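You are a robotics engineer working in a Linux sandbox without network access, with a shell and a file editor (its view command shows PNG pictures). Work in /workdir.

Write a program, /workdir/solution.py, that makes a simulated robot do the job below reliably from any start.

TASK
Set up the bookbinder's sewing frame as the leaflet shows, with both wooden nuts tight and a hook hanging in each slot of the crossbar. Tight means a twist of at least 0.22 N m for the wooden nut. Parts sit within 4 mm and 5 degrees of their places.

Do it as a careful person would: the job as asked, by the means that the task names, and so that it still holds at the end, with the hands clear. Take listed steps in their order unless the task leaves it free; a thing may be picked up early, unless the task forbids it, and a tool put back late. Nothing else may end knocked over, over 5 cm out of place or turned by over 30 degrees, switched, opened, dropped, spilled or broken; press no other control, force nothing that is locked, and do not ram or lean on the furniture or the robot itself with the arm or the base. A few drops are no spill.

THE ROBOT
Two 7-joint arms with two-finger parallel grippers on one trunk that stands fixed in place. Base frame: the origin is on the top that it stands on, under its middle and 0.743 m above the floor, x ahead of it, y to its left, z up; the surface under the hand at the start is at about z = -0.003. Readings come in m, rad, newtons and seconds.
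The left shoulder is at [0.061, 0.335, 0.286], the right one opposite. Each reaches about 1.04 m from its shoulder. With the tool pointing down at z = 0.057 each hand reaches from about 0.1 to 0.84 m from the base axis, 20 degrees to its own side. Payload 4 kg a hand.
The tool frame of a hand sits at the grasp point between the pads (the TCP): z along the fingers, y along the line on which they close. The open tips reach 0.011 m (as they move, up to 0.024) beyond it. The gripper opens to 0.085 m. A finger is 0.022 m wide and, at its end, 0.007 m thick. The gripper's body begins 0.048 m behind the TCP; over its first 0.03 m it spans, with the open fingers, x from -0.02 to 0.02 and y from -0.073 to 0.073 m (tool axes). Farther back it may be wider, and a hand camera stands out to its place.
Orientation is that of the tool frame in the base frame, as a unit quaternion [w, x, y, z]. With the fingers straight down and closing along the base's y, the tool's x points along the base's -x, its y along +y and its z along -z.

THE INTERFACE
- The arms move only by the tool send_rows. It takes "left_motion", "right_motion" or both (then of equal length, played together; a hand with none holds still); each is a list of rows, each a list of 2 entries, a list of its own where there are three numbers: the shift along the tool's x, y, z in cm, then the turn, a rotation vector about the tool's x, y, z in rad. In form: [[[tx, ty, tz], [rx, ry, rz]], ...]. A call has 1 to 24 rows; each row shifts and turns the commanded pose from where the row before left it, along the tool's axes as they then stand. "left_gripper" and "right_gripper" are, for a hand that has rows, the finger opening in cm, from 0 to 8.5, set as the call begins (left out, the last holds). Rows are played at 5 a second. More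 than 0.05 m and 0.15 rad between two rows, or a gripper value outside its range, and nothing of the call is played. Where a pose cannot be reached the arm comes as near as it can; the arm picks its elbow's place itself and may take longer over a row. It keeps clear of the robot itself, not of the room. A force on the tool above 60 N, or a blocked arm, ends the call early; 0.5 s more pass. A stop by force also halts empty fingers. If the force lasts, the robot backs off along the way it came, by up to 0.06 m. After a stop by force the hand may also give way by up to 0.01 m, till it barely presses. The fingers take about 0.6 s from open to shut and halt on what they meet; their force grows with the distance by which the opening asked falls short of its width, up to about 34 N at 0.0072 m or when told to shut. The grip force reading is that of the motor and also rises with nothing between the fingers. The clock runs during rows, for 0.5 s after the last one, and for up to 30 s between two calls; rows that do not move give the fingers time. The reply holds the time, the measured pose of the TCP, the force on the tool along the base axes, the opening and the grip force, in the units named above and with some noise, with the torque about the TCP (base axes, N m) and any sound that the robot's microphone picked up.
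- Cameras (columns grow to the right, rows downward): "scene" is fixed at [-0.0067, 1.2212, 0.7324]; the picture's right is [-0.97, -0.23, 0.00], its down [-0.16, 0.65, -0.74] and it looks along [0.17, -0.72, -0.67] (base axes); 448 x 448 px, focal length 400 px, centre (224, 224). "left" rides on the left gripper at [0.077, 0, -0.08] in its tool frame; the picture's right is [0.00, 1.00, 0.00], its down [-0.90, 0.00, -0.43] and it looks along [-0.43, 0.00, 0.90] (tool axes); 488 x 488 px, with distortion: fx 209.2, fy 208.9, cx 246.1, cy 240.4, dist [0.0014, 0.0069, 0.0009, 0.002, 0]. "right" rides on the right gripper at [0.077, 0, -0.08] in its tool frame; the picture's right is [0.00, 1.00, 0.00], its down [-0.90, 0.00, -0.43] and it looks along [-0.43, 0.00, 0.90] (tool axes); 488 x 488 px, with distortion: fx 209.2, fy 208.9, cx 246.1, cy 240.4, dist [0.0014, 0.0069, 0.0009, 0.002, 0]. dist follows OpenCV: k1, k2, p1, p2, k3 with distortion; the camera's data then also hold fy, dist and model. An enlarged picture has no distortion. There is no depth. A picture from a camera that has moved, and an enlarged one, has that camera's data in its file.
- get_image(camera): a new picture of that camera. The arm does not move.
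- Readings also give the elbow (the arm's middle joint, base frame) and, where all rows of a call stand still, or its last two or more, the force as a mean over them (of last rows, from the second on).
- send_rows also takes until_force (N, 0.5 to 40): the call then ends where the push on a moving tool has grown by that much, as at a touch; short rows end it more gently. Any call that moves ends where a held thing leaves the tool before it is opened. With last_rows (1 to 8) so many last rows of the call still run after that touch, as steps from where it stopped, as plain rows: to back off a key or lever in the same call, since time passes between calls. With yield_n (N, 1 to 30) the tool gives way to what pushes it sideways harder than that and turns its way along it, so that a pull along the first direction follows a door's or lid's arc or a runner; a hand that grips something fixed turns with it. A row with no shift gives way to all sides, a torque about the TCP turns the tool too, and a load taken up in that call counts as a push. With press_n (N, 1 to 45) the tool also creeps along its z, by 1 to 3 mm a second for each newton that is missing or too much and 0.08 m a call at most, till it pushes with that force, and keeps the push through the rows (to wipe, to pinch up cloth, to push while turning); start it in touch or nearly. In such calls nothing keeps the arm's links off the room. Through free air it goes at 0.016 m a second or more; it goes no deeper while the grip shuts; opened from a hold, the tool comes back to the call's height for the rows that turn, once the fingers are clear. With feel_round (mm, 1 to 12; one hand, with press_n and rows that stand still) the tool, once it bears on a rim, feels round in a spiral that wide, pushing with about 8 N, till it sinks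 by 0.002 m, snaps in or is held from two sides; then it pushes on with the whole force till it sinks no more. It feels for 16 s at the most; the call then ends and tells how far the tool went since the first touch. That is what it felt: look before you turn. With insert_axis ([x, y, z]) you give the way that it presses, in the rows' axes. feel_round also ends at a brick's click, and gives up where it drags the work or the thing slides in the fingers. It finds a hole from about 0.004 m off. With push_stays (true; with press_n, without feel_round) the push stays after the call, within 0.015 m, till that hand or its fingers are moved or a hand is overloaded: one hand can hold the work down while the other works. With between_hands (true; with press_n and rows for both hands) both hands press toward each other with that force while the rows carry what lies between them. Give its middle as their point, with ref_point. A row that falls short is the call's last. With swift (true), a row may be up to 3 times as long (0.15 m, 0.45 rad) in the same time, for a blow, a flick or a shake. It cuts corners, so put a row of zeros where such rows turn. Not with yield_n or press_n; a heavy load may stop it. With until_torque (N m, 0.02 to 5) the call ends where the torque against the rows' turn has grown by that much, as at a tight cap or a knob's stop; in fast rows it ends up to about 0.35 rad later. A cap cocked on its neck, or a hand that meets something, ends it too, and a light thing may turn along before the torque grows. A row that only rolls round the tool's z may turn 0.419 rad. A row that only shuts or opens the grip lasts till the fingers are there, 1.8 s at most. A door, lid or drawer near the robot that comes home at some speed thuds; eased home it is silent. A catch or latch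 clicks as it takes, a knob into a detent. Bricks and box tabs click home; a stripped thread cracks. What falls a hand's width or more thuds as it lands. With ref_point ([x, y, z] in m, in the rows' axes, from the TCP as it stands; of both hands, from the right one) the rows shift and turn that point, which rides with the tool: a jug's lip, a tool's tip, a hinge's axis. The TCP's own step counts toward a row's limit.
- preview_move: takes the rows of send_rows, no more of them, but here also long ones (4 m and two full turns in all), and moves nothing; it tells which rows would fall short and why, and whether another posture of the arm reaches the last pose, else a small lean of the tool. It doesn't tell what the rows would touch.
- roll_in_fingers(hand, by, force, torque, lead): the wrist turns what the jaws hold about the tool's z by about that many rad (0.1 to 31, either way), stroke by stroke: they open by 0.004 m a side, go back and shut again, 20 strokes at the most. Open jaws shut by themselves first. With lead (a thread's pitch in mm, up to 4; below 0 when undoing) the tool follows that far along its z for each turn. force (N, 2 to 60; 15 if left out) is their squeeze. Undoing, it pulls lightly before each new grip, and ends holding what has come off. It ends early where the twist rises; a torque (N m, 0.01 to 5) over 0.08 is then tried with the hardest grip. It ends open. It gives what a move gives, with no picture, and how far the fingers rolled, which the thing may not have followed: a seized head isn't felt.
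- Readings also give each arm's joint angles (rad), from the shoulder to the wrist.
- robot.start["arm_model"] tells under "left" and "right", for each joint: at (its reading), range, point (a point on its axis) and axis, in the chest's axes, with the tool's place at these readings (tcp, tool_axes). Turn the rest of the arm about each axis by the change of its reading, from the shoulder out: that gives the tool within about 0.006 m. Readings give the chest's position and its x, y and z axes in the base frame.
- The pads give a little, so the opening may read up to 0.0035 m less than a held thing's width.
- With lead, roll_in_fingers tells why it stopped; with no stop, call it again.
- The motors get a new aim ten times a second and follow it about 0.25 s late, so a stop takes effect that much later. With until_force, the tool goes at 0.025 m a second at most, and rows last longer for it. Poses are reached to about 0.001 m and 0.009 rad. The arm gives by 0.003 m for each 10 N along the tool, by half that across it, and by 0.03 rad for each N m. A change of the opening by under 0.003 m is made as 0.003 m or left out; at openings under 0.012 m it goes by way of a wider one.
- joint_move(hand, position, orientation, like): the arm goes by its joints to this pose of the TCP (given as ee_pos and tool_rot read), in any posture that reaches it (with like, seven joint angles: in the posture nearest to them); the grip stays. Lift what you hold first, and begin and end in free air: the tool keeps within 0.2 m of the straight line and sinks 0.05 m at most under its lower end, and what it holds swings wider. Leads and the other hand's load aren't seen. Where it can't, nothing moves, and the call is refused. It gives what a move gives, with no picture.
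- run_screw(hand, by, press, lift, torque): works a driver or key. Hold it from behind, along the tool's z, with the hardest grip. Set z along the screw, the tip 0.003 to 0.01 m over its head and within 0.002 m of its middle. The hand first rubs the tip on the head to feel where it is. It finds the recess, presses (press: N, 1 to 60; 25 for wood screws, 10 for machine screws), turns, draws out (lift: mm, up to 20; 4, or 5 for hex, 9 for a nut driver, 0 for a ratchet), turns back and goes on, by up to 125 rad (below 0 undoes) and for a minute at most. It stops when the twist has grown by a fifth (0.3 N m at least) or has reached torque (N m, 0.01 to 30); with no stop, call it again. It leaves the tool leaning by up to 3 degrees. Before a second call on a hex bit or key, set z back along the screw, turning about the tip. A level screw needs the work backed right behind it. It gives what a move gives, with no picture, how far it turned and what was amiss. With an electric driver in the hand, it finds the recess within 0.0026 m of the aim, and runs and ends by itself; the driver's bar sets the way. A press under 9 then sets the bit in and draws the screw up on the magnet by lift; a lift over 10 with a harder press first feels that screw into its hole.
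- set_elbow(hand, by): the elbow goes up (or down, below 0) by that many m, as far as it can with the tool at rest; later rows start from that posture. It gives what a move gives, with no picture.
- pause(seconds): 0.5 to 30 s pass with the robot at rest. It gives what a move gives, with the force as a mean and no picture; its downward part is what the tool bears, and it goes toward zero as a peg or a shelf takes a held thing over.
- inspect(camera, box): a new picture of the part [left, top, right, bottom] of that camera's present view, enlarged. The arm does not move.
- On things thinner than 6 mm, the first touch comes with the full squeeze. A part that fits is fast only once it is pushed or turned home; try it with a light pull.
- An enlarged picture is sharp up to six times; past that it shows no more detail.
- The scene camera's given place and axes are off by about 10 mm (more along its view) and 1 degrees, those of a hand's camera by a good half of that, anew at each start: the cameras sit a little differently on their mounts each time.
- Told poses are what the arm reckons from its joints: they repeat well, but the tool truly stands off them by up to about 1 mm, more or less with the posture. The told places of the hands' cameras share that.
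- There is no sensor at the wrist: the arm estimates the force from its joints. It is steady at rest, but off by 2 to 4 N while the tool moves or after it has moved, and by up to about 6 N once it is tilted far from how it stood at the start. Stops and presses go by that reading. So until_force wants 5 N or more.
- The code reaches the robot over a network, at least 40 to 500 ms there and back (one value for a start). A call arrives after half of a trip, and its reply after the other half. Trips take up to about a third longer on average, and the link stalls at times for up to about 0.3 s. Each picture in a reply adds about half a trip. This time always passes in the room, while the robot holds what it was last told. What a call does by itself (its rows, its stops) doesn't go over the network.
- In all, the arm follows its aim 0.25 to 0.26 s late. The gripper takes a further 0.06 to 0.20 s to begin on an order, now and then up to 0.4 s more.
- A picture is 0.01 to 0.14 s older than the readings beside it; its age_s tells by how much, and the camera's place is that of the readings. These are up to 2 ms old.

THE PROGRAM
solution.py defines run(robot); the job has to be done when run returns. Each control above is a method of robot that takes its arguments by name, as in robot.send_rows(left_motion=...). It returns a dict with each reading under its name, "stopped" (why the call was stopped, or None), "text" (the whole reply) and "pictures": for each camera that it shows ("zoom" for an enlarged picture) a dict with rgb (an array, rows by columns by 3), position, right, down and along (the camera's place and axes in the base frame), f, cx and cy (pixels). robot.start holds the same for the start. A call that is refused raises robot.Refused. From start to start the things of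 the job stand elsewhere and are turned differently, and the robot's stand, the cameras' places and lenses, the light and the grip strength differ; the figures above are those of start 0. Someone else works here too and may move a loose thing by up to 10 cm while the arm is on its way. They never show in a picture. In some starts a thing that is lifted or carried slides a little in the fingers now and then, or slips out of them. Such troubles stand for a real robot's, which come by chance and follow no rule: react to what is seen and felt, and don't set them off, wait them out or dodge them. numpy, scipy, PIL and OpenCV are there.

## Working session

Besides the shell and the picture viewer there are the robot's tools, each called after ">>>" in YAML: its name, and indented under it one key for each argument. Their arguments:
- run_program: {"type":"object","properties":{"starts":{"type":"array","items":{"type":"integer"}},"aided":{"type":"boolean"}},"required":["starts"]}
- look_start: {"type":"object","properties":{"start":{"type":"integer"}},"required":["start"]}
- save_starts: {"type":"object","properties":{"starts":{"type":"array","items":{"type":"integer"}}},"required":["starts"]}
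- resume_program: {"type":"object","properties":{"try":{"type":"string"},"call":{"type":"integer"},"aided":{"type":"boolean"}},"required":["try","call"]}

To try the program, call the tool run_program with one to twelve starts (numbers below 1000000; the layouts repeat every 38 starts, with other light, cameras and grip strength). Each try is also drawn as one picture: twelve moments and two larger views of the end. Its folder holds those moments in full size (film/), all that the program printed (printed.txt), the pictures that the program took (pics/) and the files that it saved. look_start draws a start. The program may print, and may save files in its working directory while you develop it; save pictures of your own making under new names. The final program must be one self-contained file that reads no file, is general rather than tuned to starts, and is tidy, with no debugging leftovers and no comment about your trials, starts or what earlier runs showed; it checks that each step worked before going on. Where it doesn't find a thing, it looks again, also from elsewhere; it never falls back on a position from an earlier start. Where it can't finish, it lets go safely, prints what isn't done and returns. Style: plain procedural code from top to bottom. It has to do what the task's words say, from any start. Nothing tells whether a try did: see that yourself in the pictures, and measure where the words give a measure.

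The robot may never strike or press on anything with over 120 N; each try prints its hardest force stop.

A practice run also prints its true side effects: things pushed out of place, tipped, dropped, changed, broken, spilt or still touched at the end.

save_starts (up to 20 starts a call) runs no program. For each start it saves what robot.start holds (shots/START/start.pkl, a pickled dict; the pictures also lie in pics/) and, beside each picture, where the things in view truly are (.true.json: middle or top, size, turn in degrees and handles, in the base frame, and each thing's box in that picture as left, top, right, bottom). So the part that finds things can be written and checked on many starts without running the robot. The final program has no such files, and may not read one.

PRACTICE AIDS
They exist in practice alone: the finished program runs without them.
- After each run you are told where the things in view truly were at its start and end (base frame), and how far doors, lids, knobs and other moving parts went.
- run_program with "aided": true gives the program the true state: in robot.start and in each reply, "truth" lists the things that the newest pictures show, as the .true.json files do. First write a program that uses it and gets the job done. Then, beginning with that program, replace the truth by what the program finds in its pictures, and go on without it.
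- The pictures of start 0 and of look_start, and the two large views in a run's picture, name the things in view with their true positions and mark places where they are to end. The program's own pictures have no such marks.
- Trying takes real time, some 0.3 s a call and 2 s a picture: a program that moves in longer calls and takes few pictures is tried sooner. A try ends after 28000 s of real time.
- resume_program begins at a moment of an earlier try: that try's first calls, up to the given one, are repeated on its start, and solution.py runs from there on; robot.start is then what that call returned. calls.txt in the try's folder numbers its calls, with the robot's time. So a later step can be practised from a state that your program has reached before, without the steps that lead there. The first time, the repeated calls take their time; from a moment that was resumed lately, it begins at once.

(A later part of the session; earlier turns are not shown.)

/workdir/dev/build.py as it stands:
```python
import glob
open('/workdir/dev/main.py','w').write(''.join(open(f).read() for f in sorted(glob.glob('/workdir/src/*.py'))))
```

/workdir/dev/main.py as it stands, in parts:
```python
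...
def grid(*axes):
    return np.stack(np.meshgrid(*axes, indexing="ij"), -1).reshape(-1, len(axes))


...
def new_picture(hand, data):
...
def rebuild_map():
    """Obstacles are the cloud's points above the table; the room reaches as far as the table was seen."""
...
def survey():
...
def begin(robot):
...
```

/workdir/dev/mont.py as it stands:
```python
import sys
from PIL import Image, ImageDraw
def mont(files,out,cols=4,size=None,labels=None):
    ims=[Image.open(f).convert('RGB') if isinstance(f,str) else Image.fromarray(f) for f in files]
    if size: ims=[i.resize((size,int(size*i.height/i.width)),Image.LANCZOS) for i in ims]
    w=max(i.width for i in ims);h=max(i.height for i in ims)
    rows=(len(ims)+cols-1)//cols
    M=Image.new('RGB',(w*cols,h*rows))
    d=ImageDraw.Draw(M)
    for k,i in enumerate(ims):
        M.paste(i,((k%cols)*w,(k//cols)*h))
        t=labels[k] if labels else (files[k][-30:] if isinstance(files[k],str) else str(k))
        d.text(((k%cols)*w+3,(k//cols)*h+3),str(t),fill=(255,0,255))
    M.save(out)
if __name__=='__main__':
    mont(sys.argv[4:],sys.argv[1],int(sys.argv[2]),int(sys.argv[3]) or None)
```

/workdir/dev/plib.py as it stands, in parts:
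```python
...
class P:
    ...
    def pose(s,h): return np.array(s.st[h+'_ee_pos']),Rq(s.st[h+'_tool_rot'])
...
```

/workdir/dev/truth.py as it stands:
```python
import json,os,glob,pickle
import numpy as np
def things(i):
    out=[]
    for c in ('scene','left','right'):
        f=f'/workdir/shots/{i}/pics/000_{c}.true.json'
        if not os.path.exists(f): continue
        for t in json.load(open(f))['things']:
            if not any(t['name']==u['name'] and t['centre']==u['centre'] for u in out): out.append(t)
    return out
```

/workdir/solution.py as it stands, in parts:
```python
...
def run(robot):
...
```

>>> run_program:
  starts: [2,3,4,5,7,8,13,14,17,24,26,36]
  aided: true

```text
start 2: the program ran to its end; ended at 117 s after 53 calls; force stops 0; side effects: none; picture: runs/014_start2/film.png
truly, at the start (base frame, m): sewing frame bed middle [0.36, 0.453, 0.014], turned 147.0 degrees; frame upright middle [0.552, 0.66, 0.106], turned -45.0 degrees; frame upright middle [0.768, 0.562, 0.106], turned 57.0 degrees; crossbar middle [0.613, 0.526, 0.007], turned -38.0 degrees; tape hook middle [0.25, 0.183, 0.055], turned -103.0 degrees; tape hook middle [0.237, 0.127, 0.055], turned -103.0 degrees; tape hook middle [0.224, 0.071, 0.055], turned -103.0 degrees; wooden nut middle [0.746, 0.744, 0.009], turned -145.0 degrees; wooden nut middle [0.629, 0.403, 0.009], turned 153.0 degrees; hook stand middle [0.237, 0.127, 0.036], turned -103.0 degrees; upright stand middle [0.668, 0.643, 0.033], turned -128.0 degrees; leaflet middle [0.609, 0.131, 0.123], turned -128.0 degrees; letter o type middle [0.178, -0.023, 0.014], turned -128.0 degrees; letter a type middle [0.138, 0.009, 0.014], turned -128.0 degrees; letter p type middle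 [0.15, -0.058, 0.014], turned -128.0 degrees; letter e type middle [0.111, -0.026, 0.014], turned -128.0 degrees
truly, at the end (base frame, m): sewing frame bed middle [0.36, 0.453, 0.014], turned 147.0 degrees; frame upright middle [0.552, 0.66, 0.106], turned -45.0 degrees; frame upright middle [0.768, 0.562, 0.106], turned 57.0 degrees; crossbar middle [0.613, 0.526, 0.007], turned -38.0 degrees; tape hook middle [0.25, 0.183, 0.055], turned -103.0 degrees; tape hook middle [0.237, 0.127, 0.055], turned -103.0 degrees; tape hook middle [0.224, 0.071, 0.055], turned -103.0 degrees; wooden nut middle [0.746, 0.744, 0.009], turned -145.0 degrees; wooden nut middle [0.629, 0.403, 0.009], turned 153.0 degrees
24 pictures; cpu 34.417958598

start 3: the program ran to its end; ended at 112 s after 51 calls; force stops 0; side effects: none; picture: runs/014_start3/film.png
truly, at the start (base frame, m): sewing frame bed middle [0.291, 0.439, 0.01], turned 144.0 degrees; frame upright middle [0.583, 0.812, 0.099], turned 61.0 degrees; frame upright middle [0.503, 0.701, 0.099], turned 110.0 degrees; crossbar middle [0.442, 0.65, 0.003], turned 137.0 degrees; tape hook middle [0.19, 0.254, 0.05], turned -125.0 degrees; tape hook middle [0.159, 0.209, 0.05], turned -125.0 degrees; tape hook middle [0.128, 0.163, 0.05], turned -125.0 degrees; wooden nut middle [0.781, 0.594, 0.005], turned 162.0 degrees; wooden nut middle [0.658, 0.373, 0.005], turned -162.0 degrees; letter o type middle [0.181, -0.017, 0.012], turned -129.0 degrees; letter a type middle [0.139, 0.018, 0.012], turned -129.0 degrees; letter p type middle [0.15, -0.055, 0.012], turned -129.0 degrees; hook stand middle [0.159, 0.209, 0.031], turned -125.0 degrees; letter e type middle [0.108, -0.02, 0.012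], turned -129.0 degrees; upright stand middle [0.673, 0.637, 0.009], turned -129.0 degrees; letter r type middle [0.12, -0.093, 0.012], turned -129.0 degrees
truly, at the end (base frame, m): sewing frame bed middle [0.291, 0.439, 0.01], turned 144.0 degrees; frame upright middle [0.583, 0.812, 0.099], turned 61.0 degrees; frame upright middle [0.503, 0.701, 0.099], turned 110.0 degrees; crossbar middle [0.442, 0.65, 0.003], turned 137.0 degrees; tape hook middle [0.19, 0.254, 0.05], turned -125.0 degrees; tape hook middle [0.159, 0.209, 0.05], turned -125.0 degrees; tape hook middle [0.128, 0.163, 0.05], turned -125.0 degrees; wooden nut middle [0.781, 0.594, 0.005], turned 162.0 degrees; wooden nut middle [0.658, 0.373, 0.005], turned -162.0 degrees
23 pictures; cpu 30.191314971

start 4: the program ran to its end; ended at 114 s after 47 calls; force stops 0; side effects: none; picture: runs/014_start4/film.png
truly, at the start (base frame, m): sewing frame bed middle [0.451, 0.342, 0.015], turned 133.0 degrees; frame upright middle [0.463, 0.722, 0.11], turned 68.0 degrees; frame upright middle [0.571, 0.758, 0.11], turned -169.0 degrees; crossbar middle [0.782, 0.538, 0.007], turned 51.0 degrees; tape hook middle [0.255, 0.205, 0.057], turned -122.0 degrees; tape hook middle [0.224, 0.155, 0.057], turned -122.0 degrees; tape hook middle [0.193, 0.104, 0.057], turned -122.0 degrees; wooden nut middle [0.412, 0.606, 0.01], turned -13.0 degrees; wooden nut middle [0.601, 0.622, 0.01], turned 80.0 degrees; hook stand middle [0.224, 0.155, 0.037], turned -122.0 degrees; leaflet middle [0.649, 0.044, 0.136], turned -135.0 degrees; letter o type middle [0.18, -0.05, 0.013], turned -131.0 degrees; letter a type middle [0.142, -0.017, 0.013], turned -131.0 degrees; letter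 p type middle [0.151, -0.084, 0.013], turned -131.0 degrees; letter e type middle [0.113, -0.051, 0.013], turned -131.0 degrees; letter r type middle [0.121, -0.118, 0.013], turned -131.0 degrees
truly, at the end (base frame, m): sewing frame bed middle [0.451, 0.342, 0.015], turned 133.0 degrees; frame upright middle [0.463, 0.722, 0.11], turned 68.0 degrees; frame upright middle [0.571, 0.758, 0.11], turned -169.0 degrees; crossbar middle [0.782, 0.538, 0.007], turned 51.0 degrees; tape hook middle [0.255, 0.205, 0.057], turned -122.0 degrees; tape hook middle [0.224, 0.155, 0.057], turned -122.0 degrees; tape hook middle [0.193, 0.104, 0.057], turned -122.0 degrees; wooden nut middle [0.412, 0.606, 0.01], turned -13.0 degrees; wooden nut middle [0.601, 0.622, 0.01], turned 80.0 degrees; leaflet middle [0.649, 0.044, 0.136], turned -135.0 degrees
21 pictures; cpu 25.520128333

start 5: the program ran to its end; ended at 110 s after 52 calls; force stops 0; side effects: none; picture: runs/014_start5/film.png
truly, at the start (base frame, m): sewing frame bed middle [0.351, 0.447, 0.009], turned 65.0 degrees; frame upright middle [0.734, 0.511, 0.1], turned -15.0 degrees; frame upright middle [0.779, 0.706, 0.1], turned -133.0 degrees; crossbar middle [0.595, 0.531, 0.002], turned -38.0 degrees; tape hook middle [0.182, 0.227, 0.049], turned -120.0 degrees; tape hook middle [0.154, 0.178, 0.049], turned -120.0 degrees; tape hook middle [0.125, 0.129, 0.049], turned -120.0 degrees; wooden nut middle [0.471, 0.748, 0.004], turned 161.0 degrees; wooden nut middle [0.591, 0.716, 0.004], turned 99.0 degrees; upright stand middle [0.649, 0.648, 0.008], turned -128.0 degrees; leaflet middle [0.576, 0.185, 0.128], turned -113.0 degrees; letter o type middle [0.161, -0.021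, 0.008], turned -128.0 degrees; letter p type middle [0.134, -0.055, 0.008], turned -128.0 degrees; letter a type middle [0.122, 0.01, 0.008], turned -128.0 degrees; hook stand middle [0.154, 0.178, 0.03], turned -120.0 degrees; letter r type middle [0.107, -0.09, 0.008], turned -128.0 degrees
truly, at the end (base frame, m): sewing frame bed middle [0.351, 0.447, 0.009], turned 65.0 degrees; frame upright middle [0.734, 0.511, 0.1], turned -15.0 degrees; frame upright middle [0.779, 0.706, 0.1], turned -133.0 degrees; crossbar middle [0.595, 0.531, 0.002], turned -38.0 degrees; tape hook middle [0.182, 0.227, 0.049], turned -120.0 degrees; tape hook middle [0.154, 0.178, 0.049], turned -120.0 degrees; tape hook middle [0.125, 0.129, 0.049], turned -120.0 degrees; wooden nut middle [0.471, 0.748, 0.004], turned 161.0 degrees; wooden nut middle [0.591, 0.716, 0.004], turned 99.0 degrees
24 pictures; cpu 32.396379020000005

start 7: the program ran to its end; ended at 186 s after 77 calls; force stops 0; side effects: none; picture: runs/014_start7/film.png
truly, at the start (base frame, m): sewing frame bed middle [0.302, 0.244, 0.016], turned 0.0 degrees; frame upright middle [0.018, 0.714, 0.112], turned -153.0 degrees; frame upright middle [0.352, 0.416, 0.112], turned 3.0 degrees; crossbar middle [0.149, 0.512, 0.008], turned 6.0 degrees; tape hook middle [0.141, 0.041, 0.058], turned -84.0 degrees; tape hook middle [0.147, -0.018, 0.058], turned -84.0 degrees; tape hook middle [0.153, -0.078, 0.058], turned -84.0 degrees; wooden nut middle [0.139, 0.764, 0.011], turned 165.0 degrees; wooden nut middle [0.455, 0.483, 0.011], turned -10.0 degrees; leaflet middle [0.602, -0.521, 0.127], turned -91.0 degrees; letter y type middle [0.32, -0.353, 0.014], turned -91.0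 degrees; letter t type middle [0.321, -0.31, 0.014], turned -91.0 degrees; letter r type middle [0.322, -0.266, 0.014], turned -91.0 degrees; letter p type middle [0.323, -0.223, 0.014], turned -91.0 degrees; type case middle [0.297, -0.266, 0.003], turned -91.0 degrees; upright stand middle [0.308, 0.649, 0.015], turned -91.0 degrees
truly, at the end (base frame, m): sewing frame bed middle [0.302, 0.244, 0.016], turned 0.0 degrees; frame upright middle [0.018, 0.714, 0.112], turned -153.0 degrees; frame upright middle [0.352, 0.416, 0.112], turned 3.0 degrees; crossbar middle [0.149, 0.512, 0.008], turned 6.0 degrees; tape hook middle [0.141, 0.041, 0.058], turned -84.0 degrees; tape hook middle [0.147, -0.018, 0.058], turned -84.0 degrees; tape hook middle [0.153, -0.078, 0.058], turned -84.0 degrees; wooden nut middle [0.139, 0.764, 0.011], turned 165.0 degrees; wooden nut middle [0.455, 0.483, 0.011], turned -10.0 degrees; letter o type middle [0.323, -0.18, 0.014], turned -91.0 degrees; letter a type middle [0.274, -0.179, 0.014], turned -91.0 degrees
35 pictures; cpu 55.060461314

start 8: the program ran to its end; ended at 126 s after 58 calls; force stops 0; side effects: none; picture: runs/014_start8/film.png
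truly, at the start (base frame, m): sewing frame bed middle [0.304, 0.288, 0.015], turned 167.0 degrees; frame upright middle [0.148, 0.771, 0.108], turned 93.0 degrees; frame upright middle [0.268, 0.753, 0.108], turned 130.0 degrees; crossbar middle [0.371, 0.473, 0.008], turned -9.0 degrees; tape hook middle [0.233, 0.065, 0.056], turned -70.0 degrees; tape hook middle [0.252, 0.011, 0.056], turned -70.0 degrees; tape hook middle [0.271, -0.043, 0.056], turned -70.0 degrees; wooden nut middle [0.398, 0.841, 0.011], turned -39.0 degrees; wooden nut middle [0.197, 0.609, 0.011], turned 104.0 degrees; hook stand middle [0.252, 0.011, 0.037], turned -70.0 degrees; letter o type middle [0.33, -0.149, 0.014], turned -96.0 degrees; letter a type middle [0.282, -0.144, 0.014], turned -96.0 degrees; letter p type middle [0.326, -0.191, 0.014], turned -96.0 degrees; letter e type middle [0.278, -0.186, 0.014], turned -96.0 degrees; letter r type middle [0.322, -0.233, 0.014], turned -96.0 degrees; letter g type middle [0.274, -0.229, 0.014], turned -96.0 degrees
truly, at the end (base frame, m): sewing frame bed middle [0.304, 0.288, 0.015], turned 167.0 degrees; frame upright middle [0.148, 0.771, 0.108], turned 93.0 degrees; frame upright middle [0.268, 0.753, 0.108], turned 130.0 degrees; crossbar middle [0.371, 0.473, 0.008], turned -9.0 degrees; tape hook middle [0.233, 0.065, 0.056], turned -70.0 degrees; wooden nut middle [0.398, 0.841, 0.011], turned -39.0 degrees; wooden nut middle [0.197, 0.609, 0.011], turned 104.0 degrees; leaflet middle [0.581, -0.51, 0.128], turned -96.0 degrees; letter y type middle [0.314, -0.318, 0.014], turned -96.0 degrees
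26 pictures; cpu 40.089704256000005

start 13: the program ran to its end; ended at 156 s after 68 calls; force stops 0; side effects: none; picture: runs/014_start13/film.png
truly, at the start (base frame, m): sewing frame bed middle [0.312, -0.146, 0.012], turned -179.0 degrees; frame upright middle [0.086, 0.213, 0.011], turned 90.0 degrees; frame upright middle [0.389, 0.294, 0.099], turned -166.0 degrees; crossbar middle [0.329, 0.069, 0.005], turned 28.0 degrees; tape hook middle [0.269, -0.349, 0.05], turned -72.0 degrees; tape hook middle [0.286, -0.4, 0.05], turned -72.0 degrees; tape hook middle [0.302, -0.451, 0.05], turned -72.0 degrees; wooden nut middle [0.102, 0.133, 0.007], turned 10.0 degrees; wooden nut middle [0.337, 0.43, 0.007], turned -165.0 degrees; leaflet middle [0.616, 0.014, 0.135], turned -91.0 degrees; hook stand middle [0.286, -0.4, 0.032], turned -72.0 degrees; upright stand middle [0.247, 0.262, 0.011], turned -90.0 degrees; book middle [0.605, 0.352, 0.034], turned -90.0 degrees; book middle [0.605, 0.352, 0.008], turned -94.0 degrees; letter o type middle [0.322, -0.549, 0.012], turned -91.0 degrees
truly, at the end (base frame, m): sewing frame bed middle [0.312, -0.146, 0.012], turned -179.0 degrees; frame upright middle [0.086, 0.213, 0.011], turned 90.0 degrees; frame upright middle [0.389, 0.294, 0.099], turned -166.0 degrees; crossbar middle [0.329, 0.069, 0.005], turned 28.0 degrees; tape hook middle [0.269, -0.349, 0.05], turned -72.0 degrees; tape hook middle [0.286, -0.4, 0.05], turned -72.0 degrees; tape hook middle [0.302, -0.451, 0.05], turned -72.0 degrees; wooden nut middle [0.102, 0.133, 0.007], turned 10.0 degrees; wooden nut middle [0.337, 0.43, 0.007], turned -165.0 degrees; hook stand middle [0.286, -0.4, 0.032], turned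 -72.0 degrees
31 pictures; cpu 44.546181481

start 14: the program ran to its end; ended at 114 s after 48 calls; force stops 0; side effects: none; picture: runs/014_start14/film.png
truly, at the start (base frame, m): sewing frame bed middle [0.455, 0.322, 0.016], turned -130.0 degrees; frame upright middle [0.604, 0.801, 0.109], turned -62.0 degrees; frame upright middle [0.289, 0.371, 0.109], turned -130.0 degrees; crossbar middle [0.556, 0.547, 0.009], turned -42.0 degrees; tape hook middle [0.221, 0.188, 0.057], turned -153.0 degrees; tape hook middle [0.17, 0.162, 0.057], turned -153.0 degrees; tape hook middle [0.119, 0.135, 0.057], turned -153.0 degrees; wooden nut middle [0.377, 0.668, 0.011], turned -155.0 degrees; wooden nut middle [0.535, 0.715, 0.011], turned 32.0 degrees; leaflet middle [0.609, 0.149, 0.135], turned -134.0 degrees; hook stand middle [0.17, 0.162, 0.038], turned -153.0 degrees; letter o type middle [0.165, -0.051, 0.016], turned -130.0 degrees; letter a type middle [0.126, -0.019, 0.016], turned -130.0 degrees; letter p type middle [0.136, -0.085, 0.016], turned -130.0 degrees; upright stand middle [0.675, 0.599, 0.015], turned -130.0 degrees; letter e type middle [0.098, -0.053, 0.016], turned -130.0 degrees
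truly, at the end (base frame, m): sewing frame bed middle [0.455, 0.322, 0.016], turned -130.0 degrees; frame upright middle [0.604, 0.801, 0.109], turned -62.0 degrees; frame upright middle [0.289, 0.371, 0.109], turned -130.0 degrees; crossbar middle [0.556, 0.547, 0.009], turned -42.0 degrees; tape hook middle [0.221, 0.188, 0.057], turned -153.0 degrees; tape hook middle [0.17, 0.162, 0.057], turned -153.0 degrees; tape hook middle [0.119, 0.135, 0.057], turned -153.0 degrees; wooden nut middle [0.377, 0.668, 0.011], turned -155.0 degrees; wooden nut middle [0.535, 0.715, 0.011], turned 32.0 degrees
22 pictures; cpu 26.701519665

start 17: the program ran to its end; ended at 141 s after 62 calls; force stops 0; side effects: none; picture: runs/014_start17/film.png
truly, at the start (base frame, m): sewing frame bed middle [0.318, -0.156, 0.01], turned 1.0 degrees; frame upright middle [0.231, 0.152, 0.105], turned 163.0 degrees; crossbar middle [0.243, 0.022, 0.002], turned -179.0 degrees; tape hook middle [0.349, -0.338, 0.052], turned -89.0 degrees; tape hook middle [0.35, -0.397, 0.052], turned -89.0 degrees; tape hook middle [0.35, -0.456, 0.052], turned -89.0 degrees; wooden nut middle [0.471, 0.182, 0.005], turned 75.0 degrees; wooden nut middle [0.103, 0.202, 0.005], turned -171.0 degrees; hook stand middle [0.35, -0.397, 0.032], turned -89.0 degrees; letter o type middle [0.367, -0.542, 0.009], turned -89.0 degrees; letter a type middle [0.317, -0.542, 0.009], turned -89.0 degrees; letter p type middle [0.367, -0.586, 0.009], turned -89.0 degrees; letter e type middle [0.317, -0.586, 0.009], turned -89.0 degrees; letter r type middle [0.368, -0.63, 0.009], turned -89.0 degrees; letter g type middle [0.318, -0.631, 0.009], turned -89.0 degrees; type case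 middle [0.343, -0.63, -0.003], turned -89.0 degrees
truly, at the end (base frame, m): sewing frame bed middle [0.318, -0.156, 0.01], turned 1.0 degrees; frame upright middle [0.218, 0.345, 0.105], turned 152.0 degrees; frame upright middle [0.231, 0.152, 0.105], turned 163.0 degrees; crossbar middle [0.243, 0.022, 0.002], turned -179.0 degrees; tape hook middle [0.349, -0.338, 0.052], turned -89.0 degrees; tape hook middle [0.35, -0.397, 0.052], turned -89.0 degrees; tape hook middle [0.35, -0.456, 0.052], turned -89.0 degrees; wooden nut middle [0.471, 0.182, 0.005], turned 75.0 degrees; wooden nut middle [0.103, 0.202, 0.005], turned -171.0 degrees; upright stand middle [0.328, 0.285, 0.009], turned -89.0 degrees
28 pictures; cpu 38.084415041

start 24: the program ran to its end; ended at 109 s after 49 calls; force stops 0; side effects: none; picture: runs/014_start24/film.png
truly, at the start (base frame, m): sewing frame bed middle [0.387, 0.381, 0.008], turned -19.0 degrees; frame upright middle [0.625, 0.729, 0.099], turned 115.0 degrees; frame upright middle [0.815, 0.609, 0.099], turned -87.0 degrees; crossbar middle [0.598, 0.483, 0.001], turned -42.0 degrees; tape hook middle [0.266, 0.156, 0.049], turned -110.0 degrees; tape hook middle [0.247, 0.103, 0.049], turned -110.0 degrees; tape hook middle [0.228, 0.05, 0.049], turned -110.0 degrees; wooden nut middle [0.418, 0.779, 0.004], turned 23.0 degrees; wooden nut middle [0.709, 0.514, 0.004], turned -4.0 degrees; leaflet middle [0.539, 0.079, 0.114], turned -129.0 degrees; hook stand middle [0.247, 0.103, 0.03], turned -110.0 degrees; letter o type middle [0.151, -0.063, 0.008], turned -129.0 degrees; letter a type middle [0.112, -0.031, 0.008], turned -129.0 degrees; letter p type middle [0.123, -0.097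, 0.008], turned -129.0 degrees; letter e type middle [0.085, -0.065, 0.008], turned -129.0 degrees; letter r type middle [0.096, -0.131, 0.008], turned -129.0 degrees
truly, at the end (base frame, m): sewing frame bed middle [0.387, 0.381, 0.008], turned -19.0 degrees; frame upright middle [0.625, 0.729, 0.099], turned 115.0 degrees; frame upright middle [0.815, 0.609, 0.099], turned -87.0 degrees; crossbar middle [0.598, 0.483, 0.001], turned -42.0 degrees; tape hook middle [0.266, 0.156, 0.049], turned -110.0 degrees; tape hook middle [0.247, 0.103, 0.049], turned -110.0 degrees; tape hook middle [0.228, 0.05, 0.049], turned -110.0 degrees; wooden nut middle [0.418, 0.779, 0.004], turned 23.0 degrees; wooden nut middle [0.709, 0.514, 0.004], turned -4.0 degrees; leaflet middle [0.539, 0.079, 0.114], turned -129.0 degrees
23 pictures; cpu 29.898427253

start 26: the program ran to its end; ended at 112 s after 54 calls; force stops 0; side effects: none; picture: runs/014_start26/film.png
truly, at the start (base frame, m): sewing frame bed middle [0.317, 0.218, 0.008], turned -4.0 degrees; frame upright middle [0.289, 0.368, 0.104], turned 148.0 degrees; frame upright middle [0.425, 0.356, 0.104], turned 109.0 degrees; crossbar middle [0.356, 0.443, 0.001], turned -9.0 degrees; tape hook middle [0.178, 0.013, 0.051], turned -118.0 degrees; tape hook middle [0.151, -0.04, 0.051], turned -118.0 degrees; tape hook middle [0.124, -0.092, 0.051], turned -118.0 degrees; wooden nut middle [0.184, 0.615, 0.004], turned -40.0 degrees; wooden nut middle [0.216, 0.538, 0.004], turned -83.0 degrees; upright stand middle [0.366, 0.579, 0.007], turned -94.0 degrees; hook stand middle [0.151, -0.04, 0.031], turned -118.0 degrees; leaflet middle [0.649, 0.178, 0.125], turned -87.0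 degrees; letter o type middle [0.344, -0.247, 0.007], turned -94.0 degrees; letter a type middle [0.294, -0.243, 0.007], turned -94.0 degrees; letter p type middle [0.341, -0.291, 0.007], turned -94.0 degrees; letter e type middle [0.291, -0.288, 0.007], turned -94.0 degrees
truly, at the end (base frame, m): sewing frame bed middle [0.317, 0.218, 0.008], turned -4.0 degrees; frame upright middle [0.289, 0.368, 0.104], turned 148.0 degrees; frame upright middle [0.425, 0.356, 0.104], turned 109.0 degrees; crossbar middle [0.356, 0.443, 0.001], turned -9.0 degrees; tape hook middle [0.178, 0.013, 0.051], turned -118.0 degrees; tape hook middle [0.151, -0.04, 0.051], turned -118.0 degrees; tape hook middle [0.124, -0.092, 0.051], turned -118.0 degrees; wooden nut middle [0.184, 0.615, 0.004], turned -40.0 degrees; wooden nut middle [0.216, 0.538, 0.004], turned -83.0 degrees; letter p type middle [0.341, -0.291, 0.007], turned -94.0 degrees; letter o type middle [0.344, -0.247, 0.007], turned -94.0 degrees; letter e type middle [0.291, -0.288, 0.007], turned -94.0 degrees; letter a type middle [0.294, -0.243, 0.007], turned -94.0 degrees; letter r type middle [0.339, -0.336, 0.007], turned -94.0 degrees; letter g type middle [0.288, -0.333, 0.007], turned -94.0 degrees; letter t type middle [0.336, -0.38, 0.007], turned -94.0 degrees
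25 pictures; cpu 31.263192930000002

start 36: the program ran to its end; ended at 110 s after 52 calls; force stops 0; side effects: none; picture: runs/014_start36/film.png
truly, at the start (base frame, m): sewing frame bed middle [0.41, 0.456, 0.015], turned -13.0 degrees; frame upright middle [0.545, 0.665, 0.103], turned 142.0 degrees; frame upright middle [0.599, 0.694, 0.103], turned 1.0 degrees; crossbar middle [0.63, 0.329, 0.008], turned -131.0 degrees; tape hook middle [0.267, 0.124, 0.054], turned -160.0 degrees; tape hook middle [0.216, 0.105, 0.054], turned -160.0 degrees; tape hook middle [0.164, 0.086, 0.054], turned -160.0 degrees; wooden nut middle [0.584, 0.6, 0.01], turned 163.0 degrees; wooden nut middle [0.78, 0.349, 0.01], turned -171.0 degrees; hook stand middle [0.216, 0.105, 0.036], turned -160.0 degrees; leaflet middle [0.626, 0.079, 0.127], turned -121.0 degrees; upright stand middle [0.664, 0.577, 0.033], turned -131.0 degrees; letter o type middle [0.154, -0.066, 0.016], turned -131.0 degrees; type case middle [0.072, -0.121, 0.004], turned -131.0 degrees
truly, at the end (base frame, m): sewing frame bed middle [0.41, 0.456, 0.015], turned -13.0 degrees; frame upright middle [0.545, 0.665, 0.103], turned 142.0 degrees; frame upright middle [0.599, 0.694, 0.103], turned 1.0 degrees; crossbar middle [0.63, 0.329, 0.008], turned -131.0 degrees; tape hook middle [0.267, 0.124, 0.054], turned -160.0 degrees; tape hook middle [0.216, 0.105, 0.054], turned -160.0 degrees; tape hook middle [0.164, 0.086, 0.054], turned -160.0 degrees; wooden nut middle [0.584, 0.6, 0.01], turned 163.0 degrees; wooden nut middle [0.78, 0.349, 0.01], turned -171.0 degrees; leaflet middle [0.626, 0.079, 0.127], turned -121.0 degrees
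24 pictures; cpu 34.851507954999995
```

```bash
cd /workdir; tail -n 3 runs/014_*/printed.txt | grep -v '^$'
```

```text
==> runs/014_start13/printed.txt <==
31 pictures; cpu 44.546181481
==> runs/014_start14/printed.txt <==
22 pictures; cpu 26.701519665
==> runs/014_start17/printed.txt <==
28 pictures; cpu 38.084415041
==> runs/014_start2/printed.txt <==
24 pictures; cpu 34.417958598
==> runs/014_start24/printed.txt <==
23 pictures; cpu 29.898427253
==> runs/014_start26/printed.txt <==
25 pictures; cpu 31.263192930000002
==> runs/014_start3/printed.txt <==
23 pictures; cpu 30.191314971
==> runs/014_start36/printed.txt <==
24 pictures; cpu 34.851507954999995
==> runs/014_start4/printed.txt <==
21 pictures; cpu 25.520128333
==> runs/014_start5/printed.txt <==
24 pictures; cpu 32.396379020000005
==> runs/014_start7/printed.txt <==
35 pictures; cpu 55.060461314
==> runs/014_start8/printed.txt <==
26 pictures; cpu 40.089704256000005
```

```bash
cd /workdir/dev; cat > off.py <<'E'
import sys,os; sys.path.insert(0,'/workdir/dev'); os.system('python /workdir/dev/build.py')
import main as M, pickle, numpy as np, time, cv2, glob
from mont import mont
from truth import things
np.set_printoptions(precision=4,suppress=True,linewidth=200,legacy='1.25')
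j=M.job
def load(run):
    d=pickle.load(open(f'/workdir/runs/{run}/survey.pkl','rb'))
    class R: start=d['reading']
    M.begin(R); j.mount=d['mount']; j.votes=d['votes']; j.cloud=d['cloud']; j.known_free=d['known_free']
    for hand,data,reading in d['raw']:
        j.reading=reading; p=M.new_picture(hand,data); p.rgb=data['rgb']; j.pictures.append(p)
    j.reading=d['reading']; M.rebuild_map()
    T=list(d['truth']); i=int(run.split('start')[1])%38
    for t in things(i if i!=9 else 47):
        if not any(t['name']==u['name'] and np.allclose(t['centre'][:2],u['centre'][:2],atol=.004) for u in T): T.append(t)
    return T
def topview(T=(),k=2):
    X=j.cloud; H=np.full((220,140),-1.,np.float32); i=np.round((X[:,1]+1)/.01).astype(int); c=np.round((X[:,0]+.3)/.01).astype(int); ok=(i>=0)&(c>=0)&(i<220)&(c<140)
    np.maximum.at(H,(i[ok],c[ok]),X[ok,2]); v=cv2.applyColorMap(np.clip((H+.05)*255/.35,0,255).astype(np.uint8),cv2.COLORMAP_TURBO)[...,::-1]*(H>-.5)[...,None]
    G=M.grid(np.arange(220)*.01-1,np.arange(140)*.01-.3)[:,::-1]; out=((G@j.room[:,:2].T+j.room[:,2]).max(1)>0).reshape(220,140); v[out&(H<-.5)]=70
    v=cv2.resize(v.astype(np.uint8),None,fx=k,fy=k,interpolation=0); px=lambda p:(int((p[0]+.305)*100*k),int((p[1]+1.005)*100*k))
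    for t in T:
        if t['name'] in('wooden nut','frame upright','crossbar','tape hook'): cv2.circle(v,px(t['centre']),4,(255,255,255))
    for p in j.pictures: cv2.circle(v,px(p.pose[:3,3]),1,(255,0,255),-1)
    return np.ascontiguousarray(v[::-1])
RUNS=sorted([f.split('/')[3] for f in glob.glob('/workdir/runs/014_*/survey.pkl')],key=lambda r:int(r.split('start')[1]))
E
python - <<'E'
from off import *
mont([topview(load(r)) for r in RUNS],'/tmp/a.png',6,labels=RUNS)
E
```

```text
(no output)
```

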